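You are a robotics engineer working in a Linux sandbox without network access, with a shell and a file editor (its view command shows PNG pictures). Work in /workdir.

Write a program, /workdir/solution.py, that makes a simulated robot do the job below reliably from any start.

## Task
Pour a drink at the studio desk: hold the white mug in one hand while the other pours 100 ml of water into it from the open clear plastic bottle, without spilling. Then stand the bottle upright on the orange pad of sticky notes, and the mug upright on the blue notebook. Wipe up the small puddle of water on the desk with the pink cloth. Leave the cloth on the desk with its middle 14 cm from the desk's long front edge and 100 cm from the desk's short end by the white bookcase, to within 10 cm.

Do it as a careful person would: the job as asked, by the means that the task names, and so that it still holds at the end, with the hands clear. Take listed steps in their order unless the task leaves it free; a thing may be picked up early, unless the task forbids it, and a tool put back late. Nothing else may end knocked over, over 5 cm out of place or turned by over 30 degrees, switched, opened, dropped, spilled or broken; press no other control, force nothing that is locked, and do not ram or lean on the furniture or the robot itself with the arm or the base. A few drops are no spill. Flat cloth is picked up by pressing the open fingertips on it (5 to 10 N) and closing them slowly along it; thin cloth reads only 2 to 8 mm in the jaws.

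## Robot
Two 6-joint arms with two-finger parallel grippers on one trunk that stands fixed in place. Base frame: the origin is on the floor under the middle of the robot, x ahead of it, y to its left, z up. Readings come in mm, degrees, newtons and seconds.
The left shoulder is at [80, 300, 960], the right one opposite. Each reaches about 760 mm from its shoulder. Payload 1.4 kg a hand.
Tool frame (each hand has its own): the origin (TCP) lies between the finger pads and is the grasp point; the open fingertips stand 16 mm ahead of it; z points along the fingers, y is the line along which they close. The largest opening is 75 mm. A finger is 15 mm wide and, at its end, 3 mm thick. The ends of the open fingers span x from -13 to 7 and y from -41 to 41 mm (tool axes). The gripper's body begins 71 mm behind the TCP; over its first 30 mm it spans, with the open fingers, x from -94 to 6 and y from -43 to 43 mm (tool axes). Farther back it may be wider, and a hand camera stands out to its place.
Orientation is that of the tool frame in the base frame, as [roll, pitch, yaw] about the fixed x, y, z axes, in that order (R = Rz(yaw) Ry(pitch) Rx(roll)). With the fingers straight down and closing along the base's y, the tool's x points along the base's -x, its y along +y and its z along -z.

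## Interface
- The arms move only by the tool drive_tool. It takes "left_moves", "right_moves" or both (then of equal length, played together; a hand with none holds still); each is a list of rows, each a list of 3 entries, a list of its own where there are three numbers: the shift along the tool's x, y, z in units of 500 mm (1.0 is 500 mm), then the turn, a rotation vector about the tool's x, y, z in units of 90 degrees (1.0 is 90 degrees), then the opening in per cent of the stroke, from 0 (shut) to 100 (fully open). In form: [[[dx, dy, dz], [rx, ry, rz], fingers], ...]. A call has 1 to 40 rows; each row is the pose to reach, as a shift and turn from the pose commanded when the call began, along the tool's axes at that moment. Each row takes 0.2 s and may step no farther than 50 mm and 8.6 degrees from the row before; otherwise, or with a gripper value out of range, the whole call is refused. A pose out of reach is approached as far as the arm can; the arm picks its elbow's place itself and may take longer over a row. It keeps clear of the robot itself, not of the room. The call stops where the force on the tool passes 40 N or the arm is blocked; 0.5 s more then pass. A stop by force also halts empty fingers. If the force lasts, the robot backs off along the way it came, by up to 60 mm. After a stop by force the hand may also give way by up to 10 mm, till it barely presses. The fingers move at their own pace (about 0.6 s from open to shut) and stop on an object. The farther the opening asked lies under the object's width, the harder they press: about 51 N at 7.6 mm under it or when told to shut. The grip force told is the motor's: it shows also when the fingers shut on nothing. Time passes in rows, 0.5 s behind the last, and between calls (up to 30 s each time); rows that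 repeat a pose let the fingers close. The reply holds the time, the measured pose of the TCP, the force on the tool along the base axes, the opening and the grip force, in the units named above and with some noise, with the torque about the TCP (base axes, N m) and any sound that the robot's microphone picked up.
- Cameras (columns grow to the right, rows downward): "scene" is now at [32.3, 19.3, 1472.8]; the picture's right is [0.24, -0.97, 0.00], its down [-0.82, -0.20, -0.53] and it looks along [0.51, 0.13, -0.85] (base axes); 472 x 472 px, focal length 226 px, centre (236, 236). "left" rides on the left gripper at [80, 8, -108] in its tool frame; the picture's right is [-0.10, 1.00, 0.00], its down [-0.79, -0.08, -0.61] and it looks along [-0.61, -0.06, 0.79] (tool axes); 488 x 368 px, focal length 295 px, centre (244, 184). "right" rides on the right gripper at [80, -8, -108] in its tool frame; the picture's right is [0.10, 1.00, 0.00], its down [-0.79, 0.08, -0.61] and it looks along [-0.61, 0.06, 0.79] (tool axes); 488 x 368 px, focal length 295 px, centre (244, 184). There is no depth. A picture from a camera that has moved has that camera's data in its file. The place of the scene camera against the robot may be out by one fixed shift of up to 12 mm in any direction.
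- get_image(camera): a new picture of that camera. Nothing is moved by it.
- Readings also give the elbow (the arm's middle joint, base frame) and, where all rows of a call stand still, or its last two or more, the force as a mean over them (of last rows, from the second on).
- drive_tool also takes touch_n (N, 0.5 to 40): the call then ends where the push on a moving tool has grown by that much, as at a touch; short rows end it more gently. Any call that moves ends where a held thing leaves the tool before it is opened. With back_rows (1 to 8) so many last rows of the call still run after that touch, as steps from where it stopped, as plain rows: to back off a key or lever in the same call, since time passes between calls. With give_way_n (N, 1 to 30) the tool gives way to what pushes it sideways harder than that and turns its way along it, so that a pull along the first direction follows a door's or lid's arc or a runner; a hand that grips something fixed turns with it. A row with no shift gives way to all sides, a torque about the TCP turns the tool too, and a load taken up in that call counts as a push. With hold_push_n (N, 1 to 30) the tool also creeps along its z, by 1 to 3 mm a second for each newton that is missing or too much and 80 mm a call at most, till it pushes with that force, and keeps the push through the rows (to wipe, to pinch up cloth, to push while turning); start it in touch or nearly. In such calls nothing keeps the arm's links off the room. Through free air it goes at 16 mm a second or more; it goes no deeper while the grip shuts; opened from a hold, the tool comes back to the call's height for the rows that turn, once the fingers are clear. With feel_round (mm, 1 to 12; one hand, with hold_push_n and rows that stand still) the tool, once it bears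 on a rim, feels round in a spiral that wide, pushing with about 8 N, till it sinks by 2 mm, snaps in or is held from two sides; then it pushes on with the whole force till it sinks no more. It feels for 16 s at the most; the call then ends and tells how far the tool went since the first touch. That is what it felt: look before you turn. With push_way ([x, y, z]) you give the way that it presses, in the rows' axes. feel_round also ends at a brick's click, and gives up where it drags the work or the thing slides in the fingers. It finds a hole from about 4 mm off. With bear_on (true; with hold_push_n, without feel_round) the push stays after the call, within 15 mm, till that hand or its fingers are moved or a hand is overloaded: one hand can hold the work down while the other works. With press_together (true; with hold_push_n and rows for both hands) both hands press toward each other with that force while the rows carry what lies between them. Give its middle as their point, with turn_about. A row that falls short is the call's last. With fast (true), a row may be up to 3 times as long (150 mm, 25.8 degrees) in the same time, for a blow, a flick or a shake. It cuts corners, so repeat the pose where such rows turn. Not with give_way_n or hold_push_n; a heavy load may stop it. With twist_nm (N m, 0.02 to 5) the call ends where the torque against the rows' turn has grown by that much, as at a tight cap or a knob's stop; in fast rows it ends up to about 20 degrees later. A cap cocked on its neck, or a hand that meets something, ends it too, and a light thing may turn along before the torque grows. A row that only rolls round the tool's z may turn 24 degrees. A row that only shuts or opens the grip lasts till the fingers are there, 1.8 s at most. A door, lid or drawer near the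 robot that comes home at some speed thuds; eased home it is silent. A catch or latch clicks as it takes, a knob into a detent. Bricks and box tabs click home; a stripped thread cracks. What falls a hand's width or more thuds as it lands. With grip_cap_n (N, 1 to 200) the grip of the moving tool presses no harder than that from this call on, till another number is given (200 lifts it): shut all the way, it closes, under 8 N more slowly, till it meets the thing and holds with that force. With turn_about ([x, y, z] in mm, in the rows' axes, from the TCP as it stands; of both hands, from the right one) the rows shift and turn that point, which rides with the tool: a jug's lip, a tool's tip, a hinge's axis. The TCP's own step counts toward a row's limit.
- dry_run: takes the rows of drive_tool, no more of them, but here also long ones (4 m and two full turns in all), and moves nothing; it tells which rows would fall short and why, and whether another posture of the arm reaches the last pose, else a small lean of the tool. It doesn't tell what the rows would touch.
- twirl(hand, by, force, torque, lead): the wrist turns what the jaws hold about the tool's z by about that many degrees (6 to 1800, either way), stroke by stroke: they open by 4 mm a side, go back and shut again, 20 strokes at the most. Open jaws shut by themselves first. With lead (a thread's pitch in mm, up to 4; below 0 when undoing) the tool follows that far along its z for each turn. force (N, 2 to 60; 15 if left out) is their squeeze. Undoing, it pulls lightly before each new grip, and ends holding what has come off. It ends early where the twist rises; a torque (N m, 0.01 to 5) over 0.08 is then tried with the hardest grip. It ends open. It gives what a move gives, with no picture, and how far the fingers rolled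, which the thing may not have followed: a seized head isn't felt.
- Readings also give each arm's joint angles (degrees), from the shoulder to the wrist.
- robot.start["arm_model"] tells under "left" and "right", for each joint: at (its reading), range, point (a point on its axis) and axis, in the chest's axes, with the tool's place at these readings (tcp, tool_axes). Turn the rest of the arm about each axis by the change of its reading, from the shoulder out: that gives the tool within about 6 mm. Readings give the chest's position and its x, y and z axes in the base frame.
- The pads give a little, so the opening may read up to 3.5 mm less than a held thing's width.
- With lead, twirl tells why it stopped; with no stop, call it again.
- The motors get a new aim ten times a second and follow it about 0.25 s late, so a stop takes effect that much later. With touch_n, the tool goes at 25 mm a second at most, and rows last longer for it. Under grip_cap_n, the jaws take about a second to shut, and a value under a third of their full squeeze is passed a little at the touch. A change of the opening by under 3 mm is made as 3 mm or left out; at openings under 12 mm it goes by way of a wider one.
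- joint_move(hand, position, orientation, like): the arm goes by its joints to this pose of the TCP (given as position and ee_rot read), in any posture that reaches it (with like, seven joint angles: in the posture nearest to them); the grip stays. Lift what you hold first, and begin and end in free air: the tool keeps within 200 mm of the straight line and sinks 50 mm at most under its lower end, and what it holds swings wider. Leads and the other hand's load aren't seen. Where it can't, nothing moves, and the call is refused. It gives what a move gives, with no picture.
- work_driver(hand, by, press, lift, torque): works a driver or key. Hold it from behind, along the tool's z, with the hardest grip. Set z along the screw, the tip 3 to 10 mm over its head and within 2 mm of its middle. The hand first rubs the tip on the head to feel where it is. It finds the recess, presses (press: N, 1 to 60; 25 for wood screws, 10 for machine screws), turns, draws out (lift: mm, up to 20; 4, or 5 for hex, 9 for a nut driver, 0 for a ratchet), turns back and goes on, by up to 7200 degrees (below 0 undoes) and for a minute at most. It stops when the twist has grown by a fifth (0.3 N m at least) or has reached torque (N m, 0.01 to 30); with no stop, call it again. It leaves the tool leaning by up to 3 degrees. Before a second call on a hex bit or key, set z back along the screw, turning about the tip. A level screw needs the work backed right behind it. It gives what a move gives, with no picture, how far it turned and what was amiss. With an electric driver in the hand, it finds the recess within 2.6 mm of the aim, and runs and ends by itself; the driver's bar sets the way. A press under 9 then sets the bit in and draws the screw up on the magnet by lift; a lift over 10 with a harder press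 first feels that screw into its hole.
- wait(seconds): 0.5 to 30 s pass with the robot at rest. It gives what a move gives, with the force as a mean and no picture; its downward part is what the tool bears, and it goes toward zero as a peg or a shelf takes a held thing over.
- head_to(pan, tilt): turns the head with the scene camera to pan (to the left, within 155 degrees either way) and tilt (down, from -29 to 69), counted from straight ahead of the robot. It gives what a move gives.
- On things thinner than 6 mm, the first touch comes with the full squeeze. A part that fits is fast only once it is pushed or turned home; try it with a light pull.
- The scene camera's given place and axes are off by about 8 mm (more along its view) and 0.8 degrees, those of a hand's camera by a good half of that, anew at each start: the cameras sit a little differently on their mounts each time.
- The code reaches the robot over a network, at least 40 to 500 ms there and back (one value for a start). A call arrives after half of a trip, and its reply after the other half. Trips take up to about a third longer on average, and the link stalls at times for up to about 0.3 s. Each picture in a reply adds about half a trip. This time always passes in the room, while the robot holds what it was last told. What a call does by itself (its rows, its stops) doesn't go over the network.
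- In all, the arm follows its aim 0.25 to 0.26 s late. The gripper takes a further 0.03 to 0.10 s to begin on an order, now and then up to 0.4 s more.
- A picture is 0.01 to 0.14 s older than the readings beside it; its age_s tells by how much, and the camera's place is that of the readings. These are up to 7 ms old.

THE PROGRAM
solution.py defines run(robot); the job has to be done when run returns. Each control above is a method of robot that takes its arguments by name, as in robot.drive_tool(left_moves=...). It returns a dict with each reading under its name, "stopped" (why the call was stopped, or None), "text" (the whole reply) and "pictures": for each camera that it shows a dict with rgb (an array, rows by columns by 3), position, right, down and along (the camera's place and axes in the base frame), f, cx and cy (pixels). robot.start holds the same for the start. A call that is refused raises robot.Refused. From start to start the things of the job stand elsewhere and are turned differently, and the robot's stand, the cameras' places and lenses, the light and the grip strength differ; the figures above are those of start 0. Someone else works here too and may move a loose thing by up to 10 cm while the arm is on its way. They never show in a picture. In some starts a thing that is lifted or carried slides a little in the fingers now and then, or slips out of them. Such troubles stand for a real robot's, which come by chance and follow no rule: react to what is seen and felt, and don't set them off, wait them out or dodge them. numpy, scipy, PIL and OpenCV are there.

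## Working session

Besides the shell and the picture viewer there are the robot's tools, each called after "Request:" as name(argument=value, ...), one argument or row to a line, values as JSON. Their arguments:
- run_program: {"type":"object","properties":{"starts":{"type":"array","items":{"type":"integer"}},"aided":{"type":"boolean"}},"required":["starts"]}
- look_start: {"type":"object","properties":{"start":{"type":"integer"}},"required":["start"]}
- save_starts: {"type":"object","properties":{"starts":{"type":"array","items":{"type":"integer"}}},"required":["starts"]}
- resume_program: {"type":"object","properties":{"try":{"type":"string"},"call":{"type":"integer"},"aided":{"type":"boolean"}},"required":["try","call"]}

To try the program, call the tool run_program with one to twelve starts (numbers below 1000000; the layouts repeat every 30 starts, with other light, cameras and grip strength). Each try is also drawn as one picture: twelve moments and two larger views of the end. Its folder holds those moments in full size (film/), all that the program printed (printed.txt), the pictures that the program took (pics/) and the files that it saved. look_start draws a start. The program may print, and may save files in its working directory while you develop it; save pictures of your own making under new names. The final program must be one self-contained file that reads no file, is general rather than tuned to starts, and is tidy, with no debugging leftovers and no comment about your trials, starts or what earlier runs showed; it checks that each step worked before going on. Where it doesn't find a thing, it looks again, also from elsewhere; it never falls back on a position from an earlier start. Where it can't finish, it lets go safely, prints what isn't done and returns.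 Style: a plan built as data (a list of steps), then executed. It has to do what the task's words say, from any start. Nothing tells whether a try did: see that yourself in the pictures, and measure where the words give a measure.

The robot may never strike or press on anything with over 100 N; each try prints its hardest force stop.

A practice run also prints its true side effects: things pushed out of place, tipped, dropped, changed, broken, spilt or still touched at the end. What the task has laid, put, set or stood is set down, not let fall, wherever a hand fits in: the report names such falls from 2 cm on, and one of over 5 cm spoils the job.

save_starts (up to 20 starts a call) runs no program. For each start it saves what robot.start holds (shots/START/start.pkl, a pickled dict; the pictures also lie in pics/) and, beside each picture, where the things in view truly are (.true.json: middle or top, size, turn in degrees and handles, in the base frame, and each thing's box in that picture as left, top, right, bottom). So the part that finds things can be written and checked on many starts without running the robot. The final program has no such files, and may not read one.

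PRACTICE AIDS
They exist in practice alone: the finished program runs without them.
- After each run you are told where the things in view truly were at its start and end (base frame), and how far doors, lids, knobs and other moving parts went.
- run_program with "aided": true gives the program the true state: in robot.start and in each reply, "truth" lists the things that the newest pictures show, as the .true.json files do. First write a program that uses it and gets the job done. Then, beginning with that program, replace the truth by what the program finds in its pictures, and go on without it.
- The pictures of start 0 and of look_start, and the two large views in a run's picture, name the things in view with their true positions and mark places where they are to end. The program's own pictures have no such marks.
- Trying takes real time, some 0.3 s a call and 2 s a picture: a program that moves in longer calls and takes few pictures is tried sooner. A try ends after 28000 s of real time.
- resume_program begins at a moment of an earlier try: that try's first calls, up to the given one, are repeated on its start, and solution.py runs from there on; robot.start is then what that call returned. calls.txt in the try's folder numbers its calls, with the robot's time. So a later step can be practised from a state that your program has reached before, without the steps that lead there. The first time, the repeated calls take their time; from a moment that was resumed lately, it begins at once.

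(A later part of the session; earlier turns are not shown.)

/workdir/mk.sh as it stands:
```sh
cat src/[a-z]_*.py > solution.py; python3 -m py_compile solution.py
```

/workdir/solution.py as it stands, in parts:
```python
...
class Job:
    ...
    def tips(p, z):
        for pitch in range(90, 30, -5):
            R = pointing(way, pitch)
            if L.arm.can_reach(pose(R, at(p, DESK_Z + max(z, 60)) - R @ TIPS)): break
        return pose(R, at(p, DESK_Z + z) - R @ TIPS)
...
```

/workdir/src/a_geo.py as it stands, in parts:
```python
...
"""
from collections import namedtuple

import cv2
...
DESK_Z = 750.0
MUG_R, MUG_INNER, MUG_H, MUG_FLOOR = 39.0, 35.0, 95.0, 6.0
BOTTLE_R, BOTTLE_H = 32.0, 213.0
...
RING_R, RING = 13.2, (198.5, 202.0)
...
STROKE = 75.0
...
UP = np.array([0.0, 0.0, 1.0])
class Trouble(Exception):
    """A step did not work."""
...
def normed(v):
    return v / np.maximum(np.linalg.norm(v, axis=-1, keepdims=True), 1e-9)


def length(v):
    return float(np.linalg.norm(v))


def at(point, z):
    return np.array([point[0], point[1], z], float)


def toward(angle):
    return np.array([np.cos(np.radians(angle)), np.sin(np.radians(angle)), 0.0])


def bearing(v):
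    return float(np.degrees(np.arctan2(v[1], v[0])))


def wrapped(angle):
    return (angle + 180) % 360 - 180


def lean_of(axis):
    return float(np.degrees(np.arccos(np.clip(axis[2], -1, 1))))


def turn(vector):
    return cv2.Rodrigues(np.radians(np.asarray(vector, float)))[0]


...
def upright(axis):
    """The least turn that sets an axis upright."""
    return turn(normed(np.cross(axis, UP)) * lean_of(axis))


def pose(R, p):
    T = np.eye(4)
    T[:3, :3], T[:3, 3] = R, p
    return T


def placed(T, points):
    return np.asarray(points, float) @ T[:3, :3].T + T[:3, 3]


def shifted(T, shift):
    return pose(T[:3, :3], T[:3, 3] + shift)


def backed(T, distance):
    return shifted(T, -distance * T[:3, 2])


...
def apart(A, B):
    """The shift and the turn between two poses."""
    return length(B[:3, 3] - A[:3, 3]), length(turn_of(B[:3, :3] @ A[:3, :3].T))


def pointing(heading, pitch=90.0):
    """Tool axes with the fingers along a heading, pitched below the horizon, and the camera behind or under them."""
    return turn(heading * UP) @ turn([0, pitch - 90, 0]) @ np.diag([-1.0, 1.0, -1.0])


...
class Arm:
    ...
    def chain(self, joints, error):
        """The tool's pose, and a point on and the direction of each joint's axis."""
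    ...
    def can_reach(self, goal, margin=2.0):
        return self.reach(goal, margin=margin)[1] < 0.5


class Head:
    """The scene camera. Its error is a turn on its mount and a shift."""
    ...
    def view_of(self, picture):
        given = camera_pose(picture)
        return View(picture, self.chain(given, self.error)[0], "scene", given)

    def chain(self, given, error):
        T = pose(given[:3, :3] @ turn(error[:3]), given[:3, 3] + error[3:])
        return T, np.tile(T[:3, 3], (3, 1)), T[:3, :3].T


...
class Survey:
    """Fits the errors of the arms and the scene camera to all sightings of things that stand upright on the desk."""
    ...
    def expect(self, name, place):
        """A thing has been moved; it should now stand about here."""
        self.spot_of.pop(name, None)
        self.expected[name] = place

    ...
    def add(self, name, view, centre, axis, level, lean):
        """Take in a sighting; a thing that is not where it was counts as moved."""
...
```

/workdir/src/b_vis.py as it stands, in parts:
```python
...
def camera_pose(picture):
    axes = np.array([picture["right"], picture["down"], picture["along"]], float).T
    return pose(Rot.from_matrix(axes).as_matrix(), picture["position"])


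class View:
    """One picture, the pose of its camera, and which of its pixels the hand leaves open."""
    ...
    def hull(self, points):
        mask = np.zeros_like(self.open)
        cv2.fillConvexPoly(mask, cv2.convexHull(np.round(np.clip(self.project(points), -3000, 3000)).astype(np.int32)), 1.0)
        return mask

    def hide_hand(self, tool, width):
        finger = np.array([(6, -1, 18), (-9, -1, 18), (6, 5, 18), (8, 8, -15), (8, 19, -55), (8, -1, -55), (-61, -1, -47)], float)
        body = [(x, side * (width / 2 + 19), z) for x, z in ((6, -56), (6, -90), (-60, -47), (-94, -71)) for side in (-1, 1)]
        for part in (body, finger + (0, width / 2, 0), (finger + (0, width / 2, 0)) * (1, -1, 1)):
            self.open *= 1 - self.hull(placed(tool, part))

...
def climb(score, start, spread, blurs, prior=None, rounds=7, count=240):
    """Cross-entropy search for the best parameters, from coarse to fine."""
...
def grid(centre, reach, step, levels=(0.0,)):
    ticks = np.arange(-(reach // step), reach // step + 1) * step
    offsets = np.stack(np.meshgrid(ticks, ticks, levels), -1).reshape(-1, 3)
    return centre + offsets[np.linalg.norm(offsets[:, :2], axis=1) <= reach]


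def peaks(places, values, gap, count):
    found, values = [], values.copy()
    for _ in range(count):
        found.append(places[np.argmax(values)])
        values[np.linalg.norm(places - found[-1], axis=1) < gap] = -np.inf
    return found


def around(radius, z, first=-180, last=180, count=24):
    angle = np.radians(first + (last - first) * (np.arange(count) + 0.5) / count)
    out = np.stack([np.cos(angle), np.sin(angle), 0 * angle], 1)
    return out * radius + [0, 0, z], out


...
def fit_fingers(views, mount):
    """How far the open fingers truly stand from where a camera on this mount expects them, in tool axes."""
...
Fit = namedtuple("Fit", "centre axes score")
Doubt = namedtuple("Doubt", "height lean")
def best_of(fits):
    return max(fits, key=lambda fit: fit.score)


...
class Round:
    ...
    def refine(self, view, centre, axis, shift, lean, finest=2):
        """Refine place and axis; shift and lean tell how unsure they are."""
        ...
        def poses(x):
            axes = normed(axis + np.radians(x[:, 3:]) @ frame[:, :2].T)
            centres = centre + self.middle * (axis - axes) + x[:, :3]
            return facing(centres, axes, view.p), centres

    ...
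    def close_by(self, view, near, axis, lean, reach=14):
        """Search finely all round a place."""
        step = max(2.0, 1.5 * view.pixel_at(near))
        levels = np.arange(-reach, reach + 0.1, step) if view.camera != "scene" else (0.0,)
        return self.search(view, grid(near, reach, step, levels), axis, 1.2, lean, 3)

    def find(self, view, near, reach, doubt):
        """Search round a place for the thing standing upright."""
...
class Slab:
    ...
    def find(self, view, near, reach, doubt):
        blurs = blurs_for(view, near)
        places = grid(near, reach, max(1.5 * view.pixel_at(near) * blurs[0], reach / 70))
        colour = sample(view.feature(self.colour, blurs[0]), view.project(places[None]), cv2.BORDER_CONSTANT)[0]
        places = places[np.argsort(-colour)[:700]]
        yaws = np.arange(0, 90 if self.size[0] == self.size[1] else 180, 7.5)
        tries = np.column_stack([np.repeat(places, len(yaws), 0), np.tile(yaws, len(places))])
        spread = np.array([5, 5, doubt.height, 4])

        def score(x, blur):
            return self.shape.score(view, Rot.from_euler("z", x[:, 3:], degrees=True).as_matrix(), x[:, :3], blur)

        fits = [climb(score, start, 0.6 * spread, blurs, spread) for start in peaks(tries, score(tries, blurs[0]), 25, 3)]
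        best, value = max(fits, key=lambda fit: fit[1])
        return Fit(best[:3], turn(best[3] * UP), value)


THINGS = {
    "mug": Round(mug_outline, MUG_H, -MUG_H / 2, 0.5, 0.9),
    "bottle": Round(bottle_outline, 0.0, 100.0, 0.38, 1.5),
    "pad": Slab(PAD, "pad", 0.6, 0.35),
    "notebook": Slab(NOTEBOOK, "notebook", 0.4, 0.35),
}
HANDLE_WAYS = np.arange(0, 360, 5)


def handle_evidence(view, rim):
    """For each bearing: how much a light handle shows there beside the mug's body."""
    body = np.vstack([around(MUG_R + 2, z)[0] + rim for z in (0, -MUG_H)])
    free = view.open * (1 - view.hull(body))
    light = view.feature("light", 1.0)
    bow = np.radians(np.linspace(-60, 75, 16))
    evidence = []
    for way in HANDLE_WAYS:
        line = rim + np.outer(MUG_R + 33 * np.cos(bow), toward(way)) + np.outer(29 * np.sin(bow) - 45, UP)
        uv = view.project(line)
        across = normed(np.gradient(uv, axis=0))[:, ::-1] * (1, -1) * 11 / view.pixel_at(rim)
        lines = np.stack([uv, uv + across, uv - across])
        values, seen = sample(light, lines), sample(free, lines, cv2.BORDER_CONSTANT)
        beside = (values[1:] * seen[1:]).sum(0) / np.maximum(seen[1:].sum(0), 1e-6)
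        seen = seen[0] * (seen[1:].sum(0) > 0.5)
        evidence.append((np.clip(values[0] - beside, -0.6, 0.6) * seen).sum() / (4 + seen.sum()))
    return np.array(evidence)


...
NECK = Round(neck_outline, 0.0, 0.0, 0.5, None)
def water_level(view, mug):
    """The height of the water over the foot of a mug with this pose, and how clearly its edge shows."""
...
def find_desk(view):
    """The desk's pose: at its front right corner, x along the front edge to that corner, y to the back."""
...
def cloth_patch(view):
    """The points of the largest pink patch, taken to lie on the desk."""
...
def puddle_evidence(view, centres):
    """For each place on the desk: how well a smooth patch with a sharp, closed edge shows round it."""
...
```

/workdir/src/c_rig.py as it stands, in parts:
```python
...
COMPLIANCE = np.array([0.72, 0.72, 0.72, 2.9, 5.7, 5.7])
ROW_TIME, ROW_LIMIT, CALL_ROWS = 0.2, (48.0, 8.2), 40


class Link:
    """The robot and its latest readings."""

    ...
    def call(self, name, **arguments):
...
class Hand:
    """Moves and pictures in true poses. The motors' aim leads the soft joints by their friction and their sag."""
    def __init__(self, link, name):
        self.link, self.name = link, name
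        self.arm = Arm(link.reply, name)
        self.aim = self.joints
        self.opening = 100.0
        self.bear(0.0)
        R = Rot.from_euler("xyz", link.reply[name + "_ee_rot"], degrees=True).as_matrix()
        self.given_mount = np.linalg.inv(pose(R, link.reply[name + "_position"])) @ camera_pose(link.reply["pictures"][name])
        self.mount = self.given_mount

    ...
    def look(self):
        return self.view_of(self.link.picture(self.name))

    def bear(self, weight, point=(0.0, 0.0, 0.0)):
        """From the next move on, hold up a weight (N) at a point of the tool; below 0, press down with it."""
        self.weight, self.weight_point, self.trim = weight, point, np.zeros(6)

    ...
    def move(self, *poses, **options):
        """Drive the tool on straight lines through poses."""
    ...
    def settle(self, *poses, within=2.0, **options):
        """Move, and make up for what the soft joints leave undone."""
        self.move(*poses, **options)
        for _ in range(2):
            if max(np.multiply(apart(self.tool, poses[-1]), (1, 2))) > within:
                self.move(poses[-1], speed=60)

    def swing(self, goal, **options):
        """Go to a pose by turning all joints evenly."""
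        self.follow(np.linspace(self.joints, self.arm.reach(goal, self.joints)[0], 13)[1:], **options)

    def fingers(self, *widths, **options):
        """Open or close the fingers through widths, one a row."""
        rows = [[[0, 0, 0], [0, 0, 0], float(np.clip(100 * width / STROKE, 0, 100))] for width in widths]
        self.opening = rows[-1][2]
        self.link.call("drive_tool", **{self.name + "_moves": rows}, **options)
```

View /workdir/v/m.png

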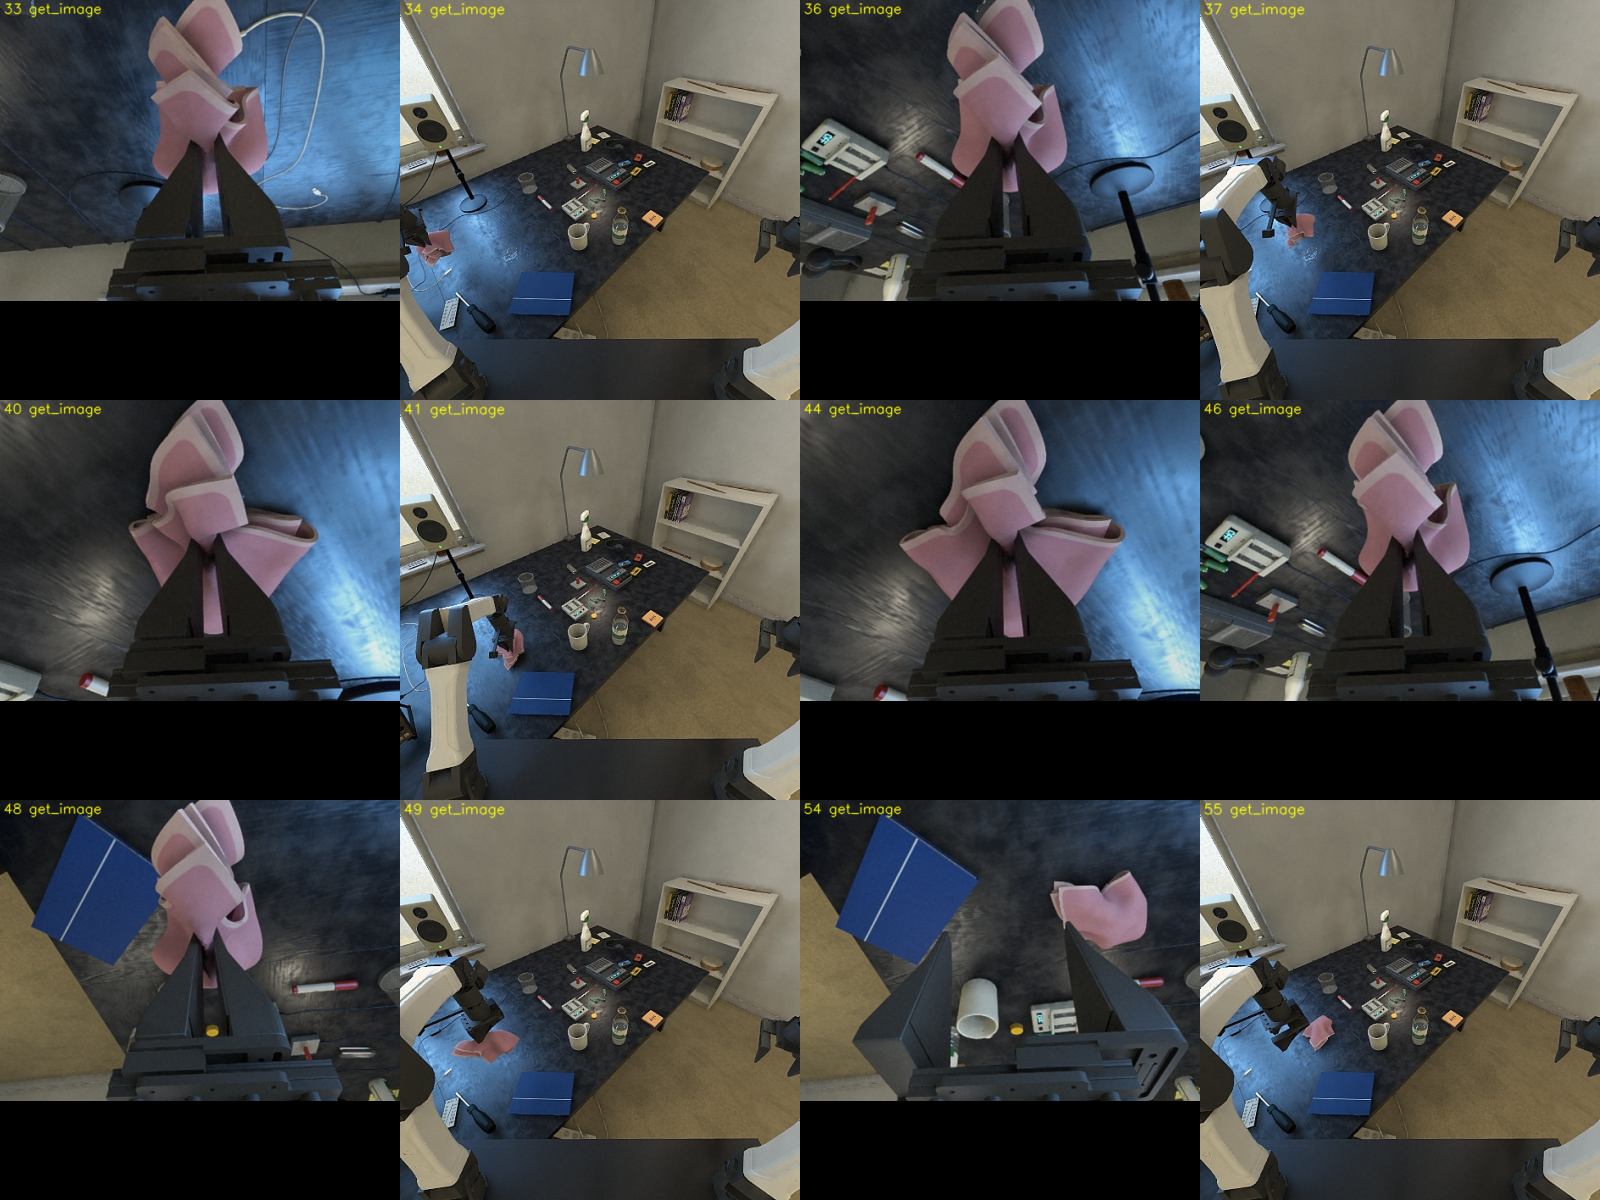

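```bash
cd /workdir; python3 - <<'E'
s=open('src/b_vis.py').read()
s=s.replace('''    def hide_hand(self, tool, width):''','''    def without(self, bodies):
        """The same view with the pixels closed that these sets of points cover."""
        view = copy.copy(self)
        for points in bodies:
            view.open = view.open * (1 - self.hull(points))
        return view

    def hide_hand(self, tool, width):''')
s=s.replace('''        best, value = max(fits, key=lambda fit: fit[1])
        return Fit(best[:3], turn(best[3] * UP), value)
''','''        best, value = max(fits, key=lambda fit: fit[1] - min(0.1, length(fit[0][:3] - near) / 300))
        return Fit(best[:3], turn(best[3] * UP), value)
''')
s=s.replace('''        fits = [climb(score, start, 0.6 * spread, blurs, spread) for start in peaks(tries, score(tries, blurs[0]), 25, 3)]
''','''        stayed = np.column_stack([np.tile(near, (len(yaws), 1)), yaws])
        starts = peaks(tries, score(tries, blurs[0]), 25, 3) + peaks(stayed, score(stayed, blurs[0]), 25, 1)
        fits = [climb(score, start, 0.6 * spread, blurs, spread) for start in starts]
''')
s=s.replace('''HANDLE_WAYS = np.arange(0, 360, 5)
''','''BODIES = {
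    "mug": np.vstack([around(MUG_R + 3, z)[0] for z in (0, -MUG_H)]),
    "bottle": np.vstack([around(radius + 4, z)[0] for radius, z in ((BOTTLE_R, 0), (BOTTLE_R, 155), (RING_R, BOTTLE_H))]),
}
HANDLE_WAYS = np.arange(0, 360, 5)
''')
s=s.replace('''    body = np.vstack([around(MUG_R + 2, z)[0] + rim for z in (0, -MUG_H)])
    free = view.open * (1 - view.hull(body))
''','''    free = view.without([rim + BODIES["mug"]]).open
''')
open('src/b_vis.py','w').write(s)
s=open('src/a_geo.py').read()
s=s.replace('''from collections import namedtuple
''','''import copy
from collections import namedtuple
from contextlib import suppress
''')
open('src/a_geo.py','w').write(s)
s=open('src/c_rig.py').read()
s=s.replace('''ROW_TIME, ROW_LIMIT, CALL_ROWS = 0.2, (48.0, 8.2), 40
''','''ROW_TIME, ROW_LIMIT, CALL_ROWS = 0.2, (48.0, 8.2), 40
TIPS = np.array([0.0, 0.0, 16.0])
HAND_HULL = np.array([(x, y * side, z) for side in (-1, 0, 1) for x, y, z in (
    (0, 41, 16), (-30, 47, -15), (-60, 54, -47), (-94, 54, -71), (-45, 54, -71), (6, 54, -56), (55, 25, -90), (100, 25, -95))])
''')
s=s.replace('''        self.opening = 100.0
        self.bear(0.0)
''','''        self.opening = 100.0
        self.way_out = []
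        self.bear(0.0)
''')
s=s.replace('''    def bear(self, weight''','''    def bodies(self):
        """Sets of points that enclose the hand and the links of its arm."""
        T, points, _ = self.arm.chain(self.joints, self.arm.error)
        ball = 55 * np.vstack([np.eye(3), -np.eye(3)])
        ends = [*points[1:5], placed(T, (0, 0, -110))]
        return [placed(T, HAND_HULL)] + [np.vstack([a + ball, b + ball]) for a, b in zip(ends, ends[1:])]

    def downward(self, tips, heading):
        """The steepest pose within reach that has the fingertips at a place."""
        across = toward(bearing(tips - self.arm.foot) - 90)
        for lean in range(0, 60, 5):
            R = turn(lean * across) @ pointing(heading)
            if self.arm.can_reach(pose(R, at(tips, max(tips[2], DESK_Z + 60)) - R @ TIPS)):
                break
        return pose(R, tips - R @ TIPS)

    def bear(self, weight''')
s=s.replace('''    def fingers(self, *widths''','''    def back_out(self):
        """Leave by the poses that were noted on the way in."""
        poses, self.way_out = self.way_out, []
        if poses:
            self.move(poses[0], speed=70, touching=True)
            self.move(*poses[1:])

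    def fingers(self, *widths''')
open('src/c_rig.py','w').write(s)
E
cat > src/d_job.py <<'E'


# ---------------------------------------------------------------- the job

DRINK_ML = 100.0
CLOTH_GOAL = (-1000.0, 140.0, 0.0)
ML_PER_MM = np.pi * MUG_INNER ** 2 / 1000
RIM_GRIP = np.array([6.0, 37.0, 9.0])
BOTTLE_GRIP_HEIGHT, BOTTLE_GRIP_DEPTH, BOTTLE_GRIP_PITCH, BOTTLE_GRIP_N = 108.0, 4.0, 10.0, 30.0
GRIP_WIDTHS = {"mug": (3.0, 16.0), "bottle": (50.0, 68.0), "cloth": (1.5, 40.0)}
WEIGHTS = {"mug": 3.0, "bottle": 3.3}
CARRY_Z = DESK_Z + 36
HEAD_VIEWS = [(0, 45), (-15, 48), (15, 50), (0, 55)]
TRIES = 6


class Job:
    def __init__(self, robot):
        self.link = Link(robot)
        self.left, self.right, self.head = Hand(self.link, "left"), Hand(self.link, "right"), Head()
        self.hand_for = {"mug": self.left, "bottle": self.right, "cloth": self.left}
        self.survey = Survey({"left": self.left.arm, "right": self.right.arm, "scene": self.head})
        self.head_views = cycle(HEAD_VIEWS)
        self.axes, self.held = {}, {}
        self.handle = np.zeros(len(HANDLE_WAYS))
        self.overview = self.desk = self.puddle = None
        self.way_back = []
        self.ml = 0.0

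    # ------------------------------------------------------------ where things are

    def pose_of(self, name):
        if name in self.held:
            return self.hand_for[name].tool @ self.held[name]
        return pose(np.eye(3), self.survey.place(name))

    def beyond(self, name, place):
        """How far a place lies outside the edge of the pad or the notebook."""
        outside = np.abs((place - self.survey.place(name)) @ self.axes[name])[:2] - np.array(THINGS[name].size[:2]) / 2
        return length(np.maximum(outside, 0)) + min(outside.max(), 0)

    def footing(self, place):
        """The height of what lies under a place."""
        under = [THINGS[name].origin for name in ("pad", "notebook") if name in self.axes and self.beyond(name, place) < 0]
        return DESK_Z + max(under, default=0.0)

    def clearance(self, points, names):
        """How near some points come to the mug or the bottle."""
        gaps = []
        for name in names:
            body = placed(self.pose_of(name), BODIES[name])
            middle = body.mean(0)
            aside = np.linalg.norm((points - middle)[:, :2], axis=1) - np.linalg.norm((body - middle)[:, :2], axis=1).max()
            gaps.append(np.maximum(aside, points[:, 2] - body[:, 2].max()).min())
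        return min(gaps)

    def doubt(self, camera):
        if camera == "scene":
            return Doubt(2, 1)
        known = sum(seen.camera == camera for seen in self.survey.sightings)
        return Doubt(12, 4) if known == 0 else Doubt(6, 3) if known < 3 else Doubt(4, 2)

    def scene(self):
        return self.head.view_of(self.link.picture("scene")).without(self.left.bodies() + self.right.bodies())

    def sight(self, view, name, reach):
        """Look for a standing mug or bottle, and take it into the survey."""
        thing, near = THINGS[name], self.survey.place(name)
        fit = thing.find(view, at(near, self.footing(near) + thing.origin), reach, self.doubt(view.camera))
        keep("sight", name=name, fit=tuple(fit), T=pose(view.R, view.p), camera=view.camera)
        if fit.score < thing.least:
            note("no", name, view.camera, fit.score)
            return False
        spot = self.survey.spot_of.get(name)
        level = self.footing(fit.centre) + thing.origin
        self.survey.add(name, view, fit.centre, fit.axes[:, 2], level, 30.0 if view.camera == "scene" else thing.lean)
        if name == "mug":
            self.handle = handle_evidence(view, fit.centre) + self.handle * (self.survey.spot_of[name] == spot)
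        note(name, view.camera, fit.score, fit.centre - self.survey.place(name), self.survey.place(name)[:2], "NEW" * (self.survey.spot_of[name] != spot))
        return True

    def sight_flat(self, view, name, reach):
        """Look for the pad or the notebook. A view that shows only part of it just tells whether it has been moved."""
        thing, near = THINGS[name], at(self.survey.place(name), DESK_Z + THINGS[name].origin)
        view = view.without(placed(self.pose_of(other), body) for other, body in BODIES.items())
        fit = thing.find(view, near, reach, self.doubt(view.camera))
        keep("sight", name=name, fit=tuple(fit), T=pose(view.R, view.p), camera=view.camera)
        note(name, view.camera, fit.score, fit.centre - near)
        if fit.score < thing.least:
            return False
        if fit.score > thing.least + 0.35 and not self.held:
            self.survey.add(name, view, fit.centre, UP, near[2], thing.lean)
        elif name not in self.axes or (fit.score > thing.least + 0.15 and length(fit.centre - near) > 18):
            self.survey.expect(name, at(fit.centre, near[2]))
        else:
            return True
        self.axes[name] = fit.axes
        return True

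    def park(self, hand):
        way = 25 if hand is self.left else -35
        hand.swing(pose(pointing(way), hand.arm.foot + 300 * toward(way) + 1000 * UP))

    def lookout(self, name, aside=0.0):
        """A pose high over the desk from which the camera of the hand that takes a thing sees it."""
        foot, place = self.hand_for[name].arm.foot, at(self.survey.place(name), 0)
        way = bearing(place - foot)
        back, pitch = (170, 60) if name == "bottle" else (90, 75)
        return pose(pointing(way + aside, pitch), at(place - max(back, length(place - foot) - 430) * toward(way + aside), 1010))

    def locate(self, name):
        """Find the mug or the bottle with its hand's camera; failing that, by way of the scene camera."""
        hand = self.hand_for[name]
        for aside in (0, 20, -20):
            hand.swing(self.lookout(name, aside))
            view = hand.look()
            if self.sight(view, name, 130):
                return view
            self.park(hand)
            self.sight(self.scene(), name, 400)
        raise Trouble(f"the {name} was not found")

    def look_round(self):
        self.park(self.left)
        self.park(self.right)
        pan, tilt = next(self.head_views)
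        self.link.call("head_to", pan=pan, tilt=tilt)
        self.overview = self.link.picture("scene")
        if find_desk(self.head.view_of(self.overview))[1] < 0.35:
            raise Trouble("the edges of the desk were not found")
        for name, sight in (("mug", self.sight), ("bottle", self.sight), ("pad", self.sight_flat), ("notebook", self.sight_flat)):
            if not sight(self.head.view_of(self.overview), name, 450):
                raise Trouble(f"the {name} was not found")

    def learn_hand(self, name, others):
        """Find a hand's fingers against its camera, and its arm's errors from a few looks at things."""
        hand = self.hand_for[name]
        pictures = [self.link.picture(hand.name)]
        for aside in (-25, 25, 0):
            hand.swing(self.lookout(name, aside))
            pictures.append(self.link.picture(hand.name))
        shift, score = fit_fingers([View(picture, camera_pose(picture), hand.name, None) for picture in pictures], hand.given_mount)
        if score < 0.25:
            raise Trouble(f"the {hand.name} fingers were not made out")
        hand.mount = shifted(hand.given_mount, -shift)
        found = 0
        for picture in pictures[1:]:
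            found += self.sight(hand.view_of(picture), name, 130)
            for other in others:
                (self.sight if other in BODIES else self.sight_flat)(hand.view_of(picture), other, 35)
        note("LEARN", hand.name, shift, score, hand.arm.error)
        if found < 2:
            self.locate(name)
            raise Trouble(f"the {name} was seen too seldom")

    def learn_hands(self):
        self.learn_hand("bottle", ("mug", "pad"))
        self.park(self.right)
        self.learn_hand("mug", ("bottle", "notebook"))
        self.desk = find_desk(self.head.view_of(self.overview))[0]

    # ------------------------------------------------------------ holding mug and bottle

    def holding(self, name, foot, heading):
        """The tool's pose that holds the mug or the bottle upright with its foot at a place."""
        return pose(turn(heading * UP), foot + THINGS[name].origin * UP) @ np.linalg.inv(self.held[name])

    def heading_of(self, name):
        return bearing(self.pose_of(name)[:3, 0])

    def gripped(self, name):
        low, high = GRIP_WIDTHS[name]
        return low < self.hand_for[name].width < high

    def check_grip(self, name, view=None):
        """Make sure that a thing is in the hand, and see how it sits there now."""
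        hand = self.hand_for[name]
        if not self.gripped(name):
            raise Trouble(f"the {name} is not in the hand")
        view = view or hand.look()
        tool = hand.arm.tool(view.reading)
        T = tool @ self.held[name]
        fit = THINGS[name].refine(view, T[:3, 3], T[:3, 2], 4, 3)
        if fit.score < 0.45:
            fit = best_of([fit, THINGS[name].close_by(view, T[:3, 3], T[:3, 2], 8, 22)])
        keep("sight", name=name, fit=tuple(fit), T=pose(view.R, view.p), camera=hand.name)
        seen = pose(upright(fit.axes[:, 2]).T @ upright(T[:3, 2]) @ T[:3, :3], fit.centre)
        note("held", name, fit.score, (np.linalg.inv(tool) @ seen)[:3, 3], apart(T, seen)[1], hand.width, off(name, T))
        if name == "mug" and fit.score > 0.4:
            self.held[name] = np.linalg.inv(tool) @ seen

    def bear(self, name):
        poured = self.ml / 100 * (1 if name == "mug" else -1)
        self.hand_for[name].bear(WEIGHTS[name] + poured, placed(self.held[name], (50 - THINGS[name].origin) * UP))

    def lift(self, name):
        """Take the weight of a thing that has just been gripped, and raise it."""
        hand, foot = self.hand_for[name], self.survey.place(name) - THINGS[name].origin * UP
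        self.check_grip(name)
        self.bear(name)
        hand.way_out = []
        raised = shifted(hand.tool, max(CARRY_Z - foot[2], 20) * UP)
        inward = next((back for back in range(0, 30, 5) if hand.arm.can_reach(shifted(raised, back * normed(at(hand.arm.foot - foot, 0))))), 30)
        hand.settle(shifted(raised, inward * normed(at(hand.arm.foot - foot, 0))), within=4, speed=70)
        self.check_grip(name)

    def carry(self, name, place, heading, z=CARRY_Z):
        self.hand_for[name].settle(self.holding(name, at(place, z), heading), within=4, speed=130)
        self.check_grip(name)

    def stand(self, name, place):
        """Lower a thing that hangs over a place, let the place take its weight, and leave it."""
        hand, heading = self.hand_for[name], self.heading_of(name)
        foot = at(place, self.footing(place))
        hand.settle(self.holding(name, foot + 10 * UP, heading), speed=60)
        down = self.holding(name, foot - UP, heading)
        hand.move(down, speed=25, touching=True)
        hand.bear(0.0)
        hand.move(down, speed=25, touching=True)
        note("down", name, hand.tool[:3, 3] - down[:3, 3], self.link.reply[hand.name + "_ft_force"])
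        self.release(name)

    def release(self, name):
        hand, T = self.hand_for[name], self.pose_of(name)
        self.survey.expect(name, at(T[:3, 3], self.footing(T[:3, 3]) + (THINGS[name].origin if name in THINGS else 0)))
        del self.held[name]
        hand.bear(0.0)
        hand.fingers(*np.linspace(hand.width + 5, STROKE, 5), STROKE, STROKE)
        if name == "bottle":
            hand.way_out = [shifted(hand.tool, -70 * toward(bearing(T[:3, 0]))), self.bottle_pose(25, 130, 40)]
        else:
            hand.way_out = [backed(hand.tool, 50), hand.downward(at(backed(hand.tool, 50)[:3, 3], 960), bearing(T[:3, 0]))]
        hand.back_out()

    def make_room(self, name):
        """Carry the mug or the bottle, if it is held, to hang over the place where it is to end."""
        if name == "mug" and name in self.held:
            self.carry(name, self.survey.place("notebook"), self.mug_heading(), CARRY_Z + 4)
        elif name in self.held:
            place = self.survey.place("pad")
            self.carry(name, place, bearing(place - self.right.arm.foot))

    # ------------------------------------------------------------ taking the mug

    def rim_pose(self, wall, pitch):
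        return pose(pointing(wall - 90, pitch), self.survey.place("mug") + pointing(wall - 90) @ RIM_GRIP)

    def rim_grasp(self):
        """The steepest pinch on the mug's rim that is within reach and clear of its handle and the bottle."""
        arm, handle = self.left.arm, HANDLE_WAYS[np.argmax(self.handle)]
        walls = bearing(self.survey.place("mug") - arm.foot) + np.array(sorted(range(30, 200, 10), key=lambda side: abs(side - 145)))
        for pitch in range(90, 30, -5):
            for wall in walls[np.abs(wrapped(walls - handle)) >= 50]:
                grasp = self.rim_pose(wall, pitch)
                if self.clearance(placed(grasp, HAND_HULL), ["bottle"]) > 15 and arm.can_reach(shifted(grasp, 15 * UP)):
                    return wall, pitch
        raise Trouble("the mug is out of reach")

    def pinch_mug(self):
        hand = self.left
        self.locate("mug")
        wall, pitch = self.rim_grasp()
        note("GRASP", wall, pitch, HANDLE_WAYS[np.argmax(self.handle)])
        hand.way_out = [hand.downward(at(backed(self.rim_pose(wall, pitch), 60)[:3, 3], 985), wall - 90)]
        hand.swing(hand.way_out[0])
        for back in (60, 45, 45):
            rim = self.survey.place("mug")
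            hand.settle(backed(self.rim_pose(wall, pitch), back))
            if not self.sight(hand.look(), "mug", 130) or length(self.survey.place("mug") - rim) > 20:
                raise Trouble("the mug is no longer where it was")
            if back < 60 and length(self.survey.place("mug") - rim) < 3:
                break
        grasp = self.rim_pose(wall, pitch)
        hand.way_out.insert(0, backed(grasp, 45))
        hand.move(grasp, speed=70)
        rim, view = self.survey.place("mug"), hand.look()
        fit = THINGS["mug"].refine(view, rim, UP, 5, 2)
        note("at", hand.tool[:3, 3] - grasp[:3, 3], fit.score, fit.centre - rim)
        if fit.score < 0.4 or length(fit.centre - rim) > 12:
            raise Trouble("the mug's rim is not between the fingers")
        hand.fingers(60, 45, 30, 22, 15, 0, 0, 0)
        self.held["mug"] = np.linalg.inv(hand.tool) @ pose(turn((wall - 90) * UP), fit.centre)
        self.handle = np.roll(self.handle, -round((wall - 90) / 5))
        self.lift("mug")
        return pitch

    def free_spot(self):
        """A place on the bare desk where the left hand reaches the mug from straight above."""
        def room(place):
            return min(self.beyond("notebook", place), self.beyond("pad", place), self.clearance(place[None], ["bottle"]) - 30,
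                       110 - abs(placed(np.linalg.inv(self.desk), place)[1] - 130), 70) - 0.01 * length(place - self.pose_of("mug")[:3, 3])

        foot = at(self.left.arm.foot, DESK_Z)
        return max((foot + radius * toward(way) for radius in range(430, 511, 20) for way in range(-60, 10, 2)), key=room)

    def take_mug(self):
        """The camera sees into the mug only from straight above, so a far mug is first brought nearer."""
        self.make_room("bottle")
        if self.pinch_mug() < 80:
            spot = self.free_spot()
            self.carry("mug", spot, self.heading_of("mug"))
            self.stand("mug", spot)
            self.pinch_mug()

    def mug_heading(self):
        """The heading over the notebook that turns the mug's handle away from where the cloth is used and left."""
        place = self.survey.place("notebook")
        away = bearing(-self.desk[:3, 0] - self.desk[:3, 1]) - HANDLE_WAYS[np.argmax(self.handle)]
        headings = bearing(place - self.left.arm.foot) + np.arange(-60, 76, 15)
        return min(headings, key=lambda heading: max(abs(wrapped(heading - away)), 70) + 0.1 * abs(heading - 30))

    # ------------------------------------------------------------ taking the bottle

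    def bottle_pose(self, pitch, back=0.0, up=0.0):
        place = self.survey.place("bottle")
        heading = bearing(place - self.right.arm.foot)
        R = pointing(heading, pitch)
        return pose(R, place + (BOTTLE_GRIP_HEIGHT + up) * UP + BOTTLE_GRIP_DEPTH * R[:, 2] - back * toward(heading))

    def take_bottle(self):
        hand = self.right
        self.make_room("mug")
        self.sight_flat(self.locate("bottle"), "pad", 130)
        for stage in ((25, 130, 40), (BOTTLE_GRIP_PITCH, 100), (BOTTLE_GRIP_PITCH, 62), (BOTTLE_GRIP_PITCH, 62)):
            place = self.survey.place("bottle")
            hand.way_out.insert(0, self.bottle_pose(*stage))
            hand.settle(hand.way_out[0], within=4 if stage[1] > 70 else 2)
            if not self.sight(hand.look(), "bottle", 130) or length(self.survey.place("bottle") - place) > 20:
                raise Trouble("the bottle is no longer where it was")
            if stage[1] < 70 and length(self.survey.place("bottle") - place) < 1.5:
                break
        place, grasp = self.survey.place("bottle"), self.bottle_pose(BOTTLE_GRIP_PITCH)
        hand.move(grasp, speed=60)
        view = hand.look()
        fit = THINGS["bottle"].refine(view, place, UP, 5, 2)
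        keep("sight", name="bottle", fit=tuple(fit), T=pose(view.R, view.p), camera=hand.name)
        note("at", hand.tool[:3, 3] - grasp[:3, 3], fit.score, fit.centre - place, off("bottle", pose(np.eye(3), place)))
        if fit.score < 0.35:
            raise Trouble("the bottle is not between the fingers")
        hand.fingers(*[0] * 8, grip_cap_n=BOTTLE_GRIP_N)
        self.held["bottle"] = np.linalg.inv(hand.tool) @ pose(turn(bearing(place - hand.arm.foot) * UP), place)
        self.held["bottle"][1, 3] = 0.0
        self.lift("bottle")

    # ------------------------------------------------------------ pouring

    def tipped(self, lip, heading, tilt):
        """The right tool's pose that tips the bottle to the left of a heading, with its lip at a place."""
        spin = 25 * min(1, tilt / 70)
        R = turn(heading * UP) @ turn([-tilt, 0, 0]) @ turn([0, 0, spin])
        return pose(R, lip - R @ (BOTTLE_H * UP + 12 * toward(90 - spin))) @ np.linalg.inv(self.held["bottle"])

    def measure(self, view):
        """The water in the held mug, in ml; none shows where its edge is not seen."""
        self.check_grip("mug", view)
        level, clearness = water_level(view, self.left.arm.tool(view.reading) @ self.held["mug"])
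        note("level", level, clearness)
        return (level - MUG_FLOOR) * ML_PER_MM if clearness > 0.35 else 0.0

    def neck_miss(self, view, known):
        """How far the left camera sees the bottle's neck from where the right arm has it; None if it is not seen."""
        T = self.pose_of("bottle")
        ring = placed(T, np.mean(RING) * UP)
        fit = NECK.refine(view, ring + known, T[:3, 2], 4, 2)
        if fit.score < NECK.least + 0.15:
            fit = best_of([fit, NECK.close_by(view, ring + known, T[:3, 2], 2, 22)])
        keep("neck", fit=tuple(fit), T=pose(view.R, view.p), mug=self.pose_of("mug"))
        note("neck", fit.score, fit.centre - ring, lean_of(T[:3, 2]))
        return fit.centre - ring if fit.score > NECK.least else None

    def pour(self):
        front = placed(self.desk, np.column_stack([np.arange(-1300, -700, 5.0), np.full(120, 140), np.zeros(120)]))
        spot = min(front, key=lambda place: abs(length(at(place, 0) - self.left.arm.foot) - 440))
        heading = bearing(spot - self.right.arm.foot) - 8
        side, rim = toward(heading + 90), at(spot, CARRY_Z + MUG_H)
        self.carry("bottle", spot - 200 * side, heading)
        self.carry("mug", spot, heading)
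        tipping = [self.tipped(rim - np.interp(tilt, (0, 65), (188, 70)) * side + np.interp(tilt, (0, 30, 65), (118, 100, 45)) * UP, heading, tilt)
                   for tilt in np.linspace(0, 65, 14)]
        self.way_back = tipping[::-1]
        self.right.settle(*tipping, within=4, speed=130)
        miss = np.zeros(3)

        def aim(short, tilt):
            above = np.interp(tilt, (66, 72, 85), (36, 31, 26))
            return self.tipped(self.pose_of("mug")[:3, 3] - short * side + above * UP - miss, heading, tilt)

        for short, tilt in ((40, 68), (26, 70), (14, 72)):
            self.right.settle(aim(short, tilt), speed=60)
            seen = self.neck_miss(self.left.look(), miss)
            miss = miss if seen is None else seen
        if seen is None:
            raise Trouble("the bottle's neck is not seen over the mug")
        self.way_back.insert(0, aim(14, 72))
        while True:
            view = self.left.look()
            ml = max(self.measure(view), self.ml - 3)
            rise, self.ml = ml - self.ml, ml
            note("POUR", tilt, self.ml, self.link.reply["clock"])
            if self.ml + rise / 2 > DRINK_ML - 2:
                break
            seen = self.neck_miss(view, miss)
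            if seen is None or tilt > 104 or not self.gripped("bottle"):
                raise Trouble("the bottle does not pour as it should")
            miss = miss + (seen - miss) * (1.0 if length(seen - miss) > 6 else 0.3)
            tilt += np.clip((DRINK_ML - self.ml - 2 * rise) / 40, 0.2 * (rise < 2), 2 if tilt < 76 else 1)
            self.right.move(aim(12, tilt), speed=40)
            self.link.call("wait", seconds=0.6)
        self.right.move(self.way_back.pop(0), speed=120)
        self.right.move(self.way_back[0], speed=100)
        self.sight_flat(self.scene(), "pad", 130)
        self.tip_back()
        self.ml = self.measure(self.left.look())
        note("POURED", self.ml)
        if self.ml < DRINK_ML - 8:
            raise Trouble(f"the mug holds only {self.ml:.0f} ml")

    def tip_back(self):
        poses, self.way_back = self.way_back, []
        if poses:
            self.right.move(*poses, speed=130)

    # ------------------------------------------------------------ standing them in their places

    def stand_on(self, name, support, margin):
        hand = self.hand_for[name]
        for _ in range(3):
            place = self.survey.place(support)
            self.make_room(name)
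            self.sight_flat(self.scene() if name == "bottle" else hand.look(), support, 130)
            if length(self.survey.place(support) - place) < 5:
                break
        self.stand(name, self.survey.place(support))
        self.sight_flat(self.locate(name), support, 130)
        note("STOOD", name, self.beyond(support, self.survey.place(name)))
        if self.beyond(support, self.survey.place(name)) > -margin:
            raise Trouble(f"the {name} does not stand well on the {support}")

    def stand_bottle(self):
        self.make_room("mug")
        self.stand_on("bottle", "pad", 18)
        self.park(self.right)

    def stand_mug(self):
        self.stand_on("mug", "notebook", MUG_R)

    # ------------------------------------------------------------ the cloth

    def find_puddle(self):
        foot, views = self.left.arm.foot, []
        places = grid(at(foot + 380 * toward(15), DESK_Z), 300, 7.0)
        evidence = []
        for way, heading in ((12, -50), (32, -10), (0, 10), (45, -40), (-15, -20)):
            self.left.swing(pose(pointing(heading), foot + 340 * toward(way) + 1000 * UP))
            evidence.append(puddle_evidence(self.left.look(), places))
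            if len(evidence) >= 3:
                best = np.sort(evidence, 0)[-3:].mean(0)
                near = np.linalg.norm(places - places[np.argmax(best)], axis=1)
                note("PUDDLE", places[np.argmax(best)], best.max(), best[near > 70].max())
                if best.max() > 0.4:
                    self.puddle = places[(near < 30) & (best > 0.8 * best.max())].mean(0)
                    return
        raise Trouble("the puddle was not found")

    def sight_cloth(self, view):
        patch = cloth_patch(view)
        note("cloth", view.camera, len(patch) * 16, patch.mean(0) if len(patch) else None)
        if len(patch) > 300:
            self.survey.expect("cloth", patch.mean(0))
        return len(patch) > 300

    def locate_cloth(self):
        hand = self.left
        if "cloth" in self.survey.expected:
            hand.swing(self.lookout("cloth"))
            if self.sight_cloth(hand.look()):
                return
        for way in (35, 0, -35, 70):
            hand.swing(pose(pointing(way), hand.arm.foot + 330 * toward(way) + 1000 * UP))
            if self.sight_cloth(hand.look()):
                return
        raise Trouble("the cloth was not found")

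    def take_cloth(self):
        hand = self.left
        self.locate_cloth()
        for height, short in ((150, 60), (45, 0), (45, 0)):
            middle = self.survey.place("cloth")
            heading = bearing(middle - hand.arm.foot)
            spot = at(middle - np.clip(length(at(middle, 0) - hand.arm.foot) - 520, 0, 40) * toward(heading), self.footing(middle))
            hand.way_out = [hand.downward(at(spot - 60 * toward(heading), 960), heading)]
            hand.move(hand.downward(spot - short * toward(heading) + height * UP, heading))
            if not self.sight_cloth(hand.look()) or length(self.survey.place("cloth") - middle) > 35:
                raise Trouble("the cloth is no longer where it was")
            if not short:
                break
            middle = self.survey.place("cloth")
        down = hand.downward(spot + 3 * UP, heading)
        hand.way_out.insert(0, shifted(down, 50 * UP))
        hand.move(down, speed=60, touching=True)
        hand.bear(-6.5, TIPS)
        hand.move(down, speed=60, touching=True)
        hand.fingers(*np.linspace(70, 0, 15), 0, 0, 0)
        note("pinch", hand.width, placed(hand.tool, TIPS) - spot, self.link.reply["left_ft_force"])
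        hand.bear(0.0)
        self.held["cloth"] = np.linalg.inv(hand.tool) @ pose(turn(heading * UP), middle)
        hand.way_out = []
        hand.move(shifted(down, 50 * UP), hand.downward(spot + 120 * UP, heading), speed=80, touching=True)
        self.check_cloth()

    def check_cloth(self):
        if not self.gripped("cloth"):
            raise Trouble("the cloth is not in the hand")

    def clear_heading(self, place):
        """The heading of the left hand that keeps it best off the mug and the bottle while it is down at a place."""
        def room(heading):
            points = placed(pose(pointing(heading), place + TIPS), HAND_HULL)
            return min(self.clearance(points, BODIES), 110) - 0.1 * abs(heading - straight)

        straight = bearing(place - self.left.arm.foot)
        return max(straight + np.arange(-90, 91, 10), key=room)

    def wipe(self):
        hand, heading = self.left, self.clear_heading(self.puddle)
        down = hand.downward(self.puddle + 7 * UP, heading)
        over = hand.downward(self.puddle + 120 * UP, heading)
        hand.move(over, speed=150)
        self.check_cloth()
        hand.move(down, speed=100, touching=True)
        hand.bear(-4.0, TIPS)
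        hand.move(*[shifted(down, min(33, angle / 10, (1380 - angle) / 10) * toward(angle)) for angle in range(0, 1381, 30)], speed=80, touching=True)
        note("wiped", hand.width, placed(hand.tool, TIPS) - self.puddle, self.link.reply["left_ft_force"])
        hand.bear(0.0)
        hand.move(over, speed=100, touching=True)
        self.check_cloth()
        heading = bearing(self.puddle - hand.arm.foot)
        hand.move(hand.downward(self.puddle + 130 * toward(heading + 90) - 30 * toward(heading) + 190 * UP, heading), speed=150)
        view = hand.look()
        left_over = puddle_evidence(view, grid(self.puddle, 25, 5.0)).max()
        note("LEFT", left_over)
        if left_over > 0.4:
            raise Trouble("the puddle is still there")

    def lay_cloth(self):
        hand, goal = self.left, placed(self.desk, CLOTH_GOAL)

        def room(place):
            return min(self.beyond("notebook", place), self.clearance(place[None], BODIES), 115) - 0.6 * length(place - goal)

        middle = max(grid(goal, 40, 10.0), key=room)
        heading = self.clear_heading(middle)
        spot = middle - at(pointing(heading) @ self.held["cloth"][:3, 3], 0)
        hand.move(hand.downward(self.puddle + 200 * UP, heading), hand.downward(spot + 200 * UP, heading), speed=150)
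        self.check_cloth()
        hand.move(hand.downward(spot + 70 * UP, heading), hand.downward(spot + 10 * UP, heading), speed=100, touching=True)
        self.release("cloth")
        self.locate_cloth()
        note("LAID", self.survey.place("cloth") - goal, goal, middle - goal)
        if length(self.survey.place("cloth") - goal) > 70:
            raise Trouble("the cloth lies too far from its place")
        self.park(hand)

    # ------------------------------------------------------------ carrying out steps

    def recover(self):
        """After a trouble: bottle upright, lost things given up, and empty hands open and away from things."""
        with suppress(Trouble):
            self.tip_back()
        for name in [name for name in self.held if not self.gripped(name)]:
            with suppress(Trouble):
                self.release(name)
        for hand in (self.left, self.right):
            if not any(self.hand_for[name] is hand for name in self.held):
                with suppress(Trouble):
                    hand.bear(0.0)
                    hand.back_out()

    def carry_out(self, step):
        take = {"mug": self.take_mug, "bottle": self.take_bottle, "cloth": self.take_cloth}
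        for _ in range(TRIES):
            try:
                for name in step.holds:
                    if name not in self.held:
                        take[name]()
                step.act(self)
                return True
            except Trouble as trouble:
                print(f"{step.what}: {trouble}")
                self.recover()
        return False

    def let_go(self):
        """Put what is still held back where it was taken."""
        for name in list(self.held):
            hand, place = self.hand_for[name], self.survey.place(name)
            with suppress(Trouble):
                if name == "cloth":
                    hand.move(*[hand.downward(at(place, DESK_Z + z), self.heading_of(name)) for z in (200, 10)], touching=True)
                    self.release(name)
                else:
                    self.carry(name, place, self.heading_of(name))
                    self.stand(name, place)
                self.park(hand)


Step = namedtuple("Step", "what holds act")

PLAN = [
    Step("look over the desk", (), Job.look_round),
    Step("check the arms against their cameras", (), Job.learn_hands),
    Step("pour 100 ml into the mug", ("mug", "bottle"), Job.pour),
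    Step("stand the bottle on the pad", ("bottle",), Job.stand_bottle),
    Step("stand the mug on the notebook", ("mug",), Job.stand_mug),
    Step("find the puddle", (), Job.find_puddle),
    Step("wipe up the puddle", ("cloth",), Job.wipe),
    Step("leave the cloth in its place", ("cloth",), Job.lay_cloth),
]


def run(robot):
    job = Job(robot)
    for number, step in enumerate(PLAN):
        if not job.carry_out(step):
            job.let_go()
            print("Not done: " + "; ".join(later.what for later in PLAN[number:]))
            return
    print(f"Done; the mug holds about {job.ml:.0f} ml.")
E
sed -i 's/^from contextlib import suppress/from contextlib import suppress\nfrom itertools import cycle/' src/a_geo.py
cat > src/z_tap.py <<'E'


# ---- dev only
import pickle, time, traceback
np.set_printoptions(precision=1, suppress=True, linewidth=200)
class Tap:
    def __init__(s, robot):
        s.rb = robot; s.start = robot.start; s.Refused = robot.Refused; s.log = [('start', None, robot.start)]; s.notes = []; s.lines = []
    def __getattr__(s, name):
        def f(**kw):
            r = getattr(s.rb, name)(**kw); s.log.append((name, kw, r))
            if r.get('stopped') or r.get('sounds'): note('!!', name, r.get('stopped'), r.get('sounds'))
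            return r
        return f
TAP = None
def note(*a):
    if TAP: TAP.lines.append(' '.join(str(round(float(x), 2) if isinstance(x, (float, np.floating)) else x) for x in (len(TAP.log) - 1, *a)))
def keep(tag, **kw):
    if TAP: TAP.notes.append((len(TAP.log) - 1, tag, pickle.loads(pickle.dumps(kw))))
def off(name, T):
    for t in TAP.log[-1][2].get('truth') or []:
        if t['name'] == {'bottle': 'water bottle'}.get(name, name):
            c = placed(T, (0, 0, 106.5 if name == 'bottle' else -47.5))
            return f"T{np.array(t['centre']) - (19 * toward(t['yaw']) if name == 'mug' else 0) - c} {t.get('tilt', 0)}/{lean_of(T[:3, 2]):.0f}"
    return ''
_run, _print = run, print
def print(*a): note('##', *a); _print(len(TAP.log) - 1, *a)
def run(robot):
    global TAP
    TAP = Tap(robot)
    try: _run(TAP)
    except Exception: _print(traceback.format_exc()[-900:])
    finally:
        pickle.dump(TAP.log, open('log.pkl', 'wb')); pickle.dump(TAP.notes, open('notes.pkl', 'wb')); open('notes.txt', 'w').write('\n'.join(TAP.lines) + '\n')
E
sh mk.sh; python3 -m pyflakes solution.py 2>/dev/null | head
```

```text
(no output)
```

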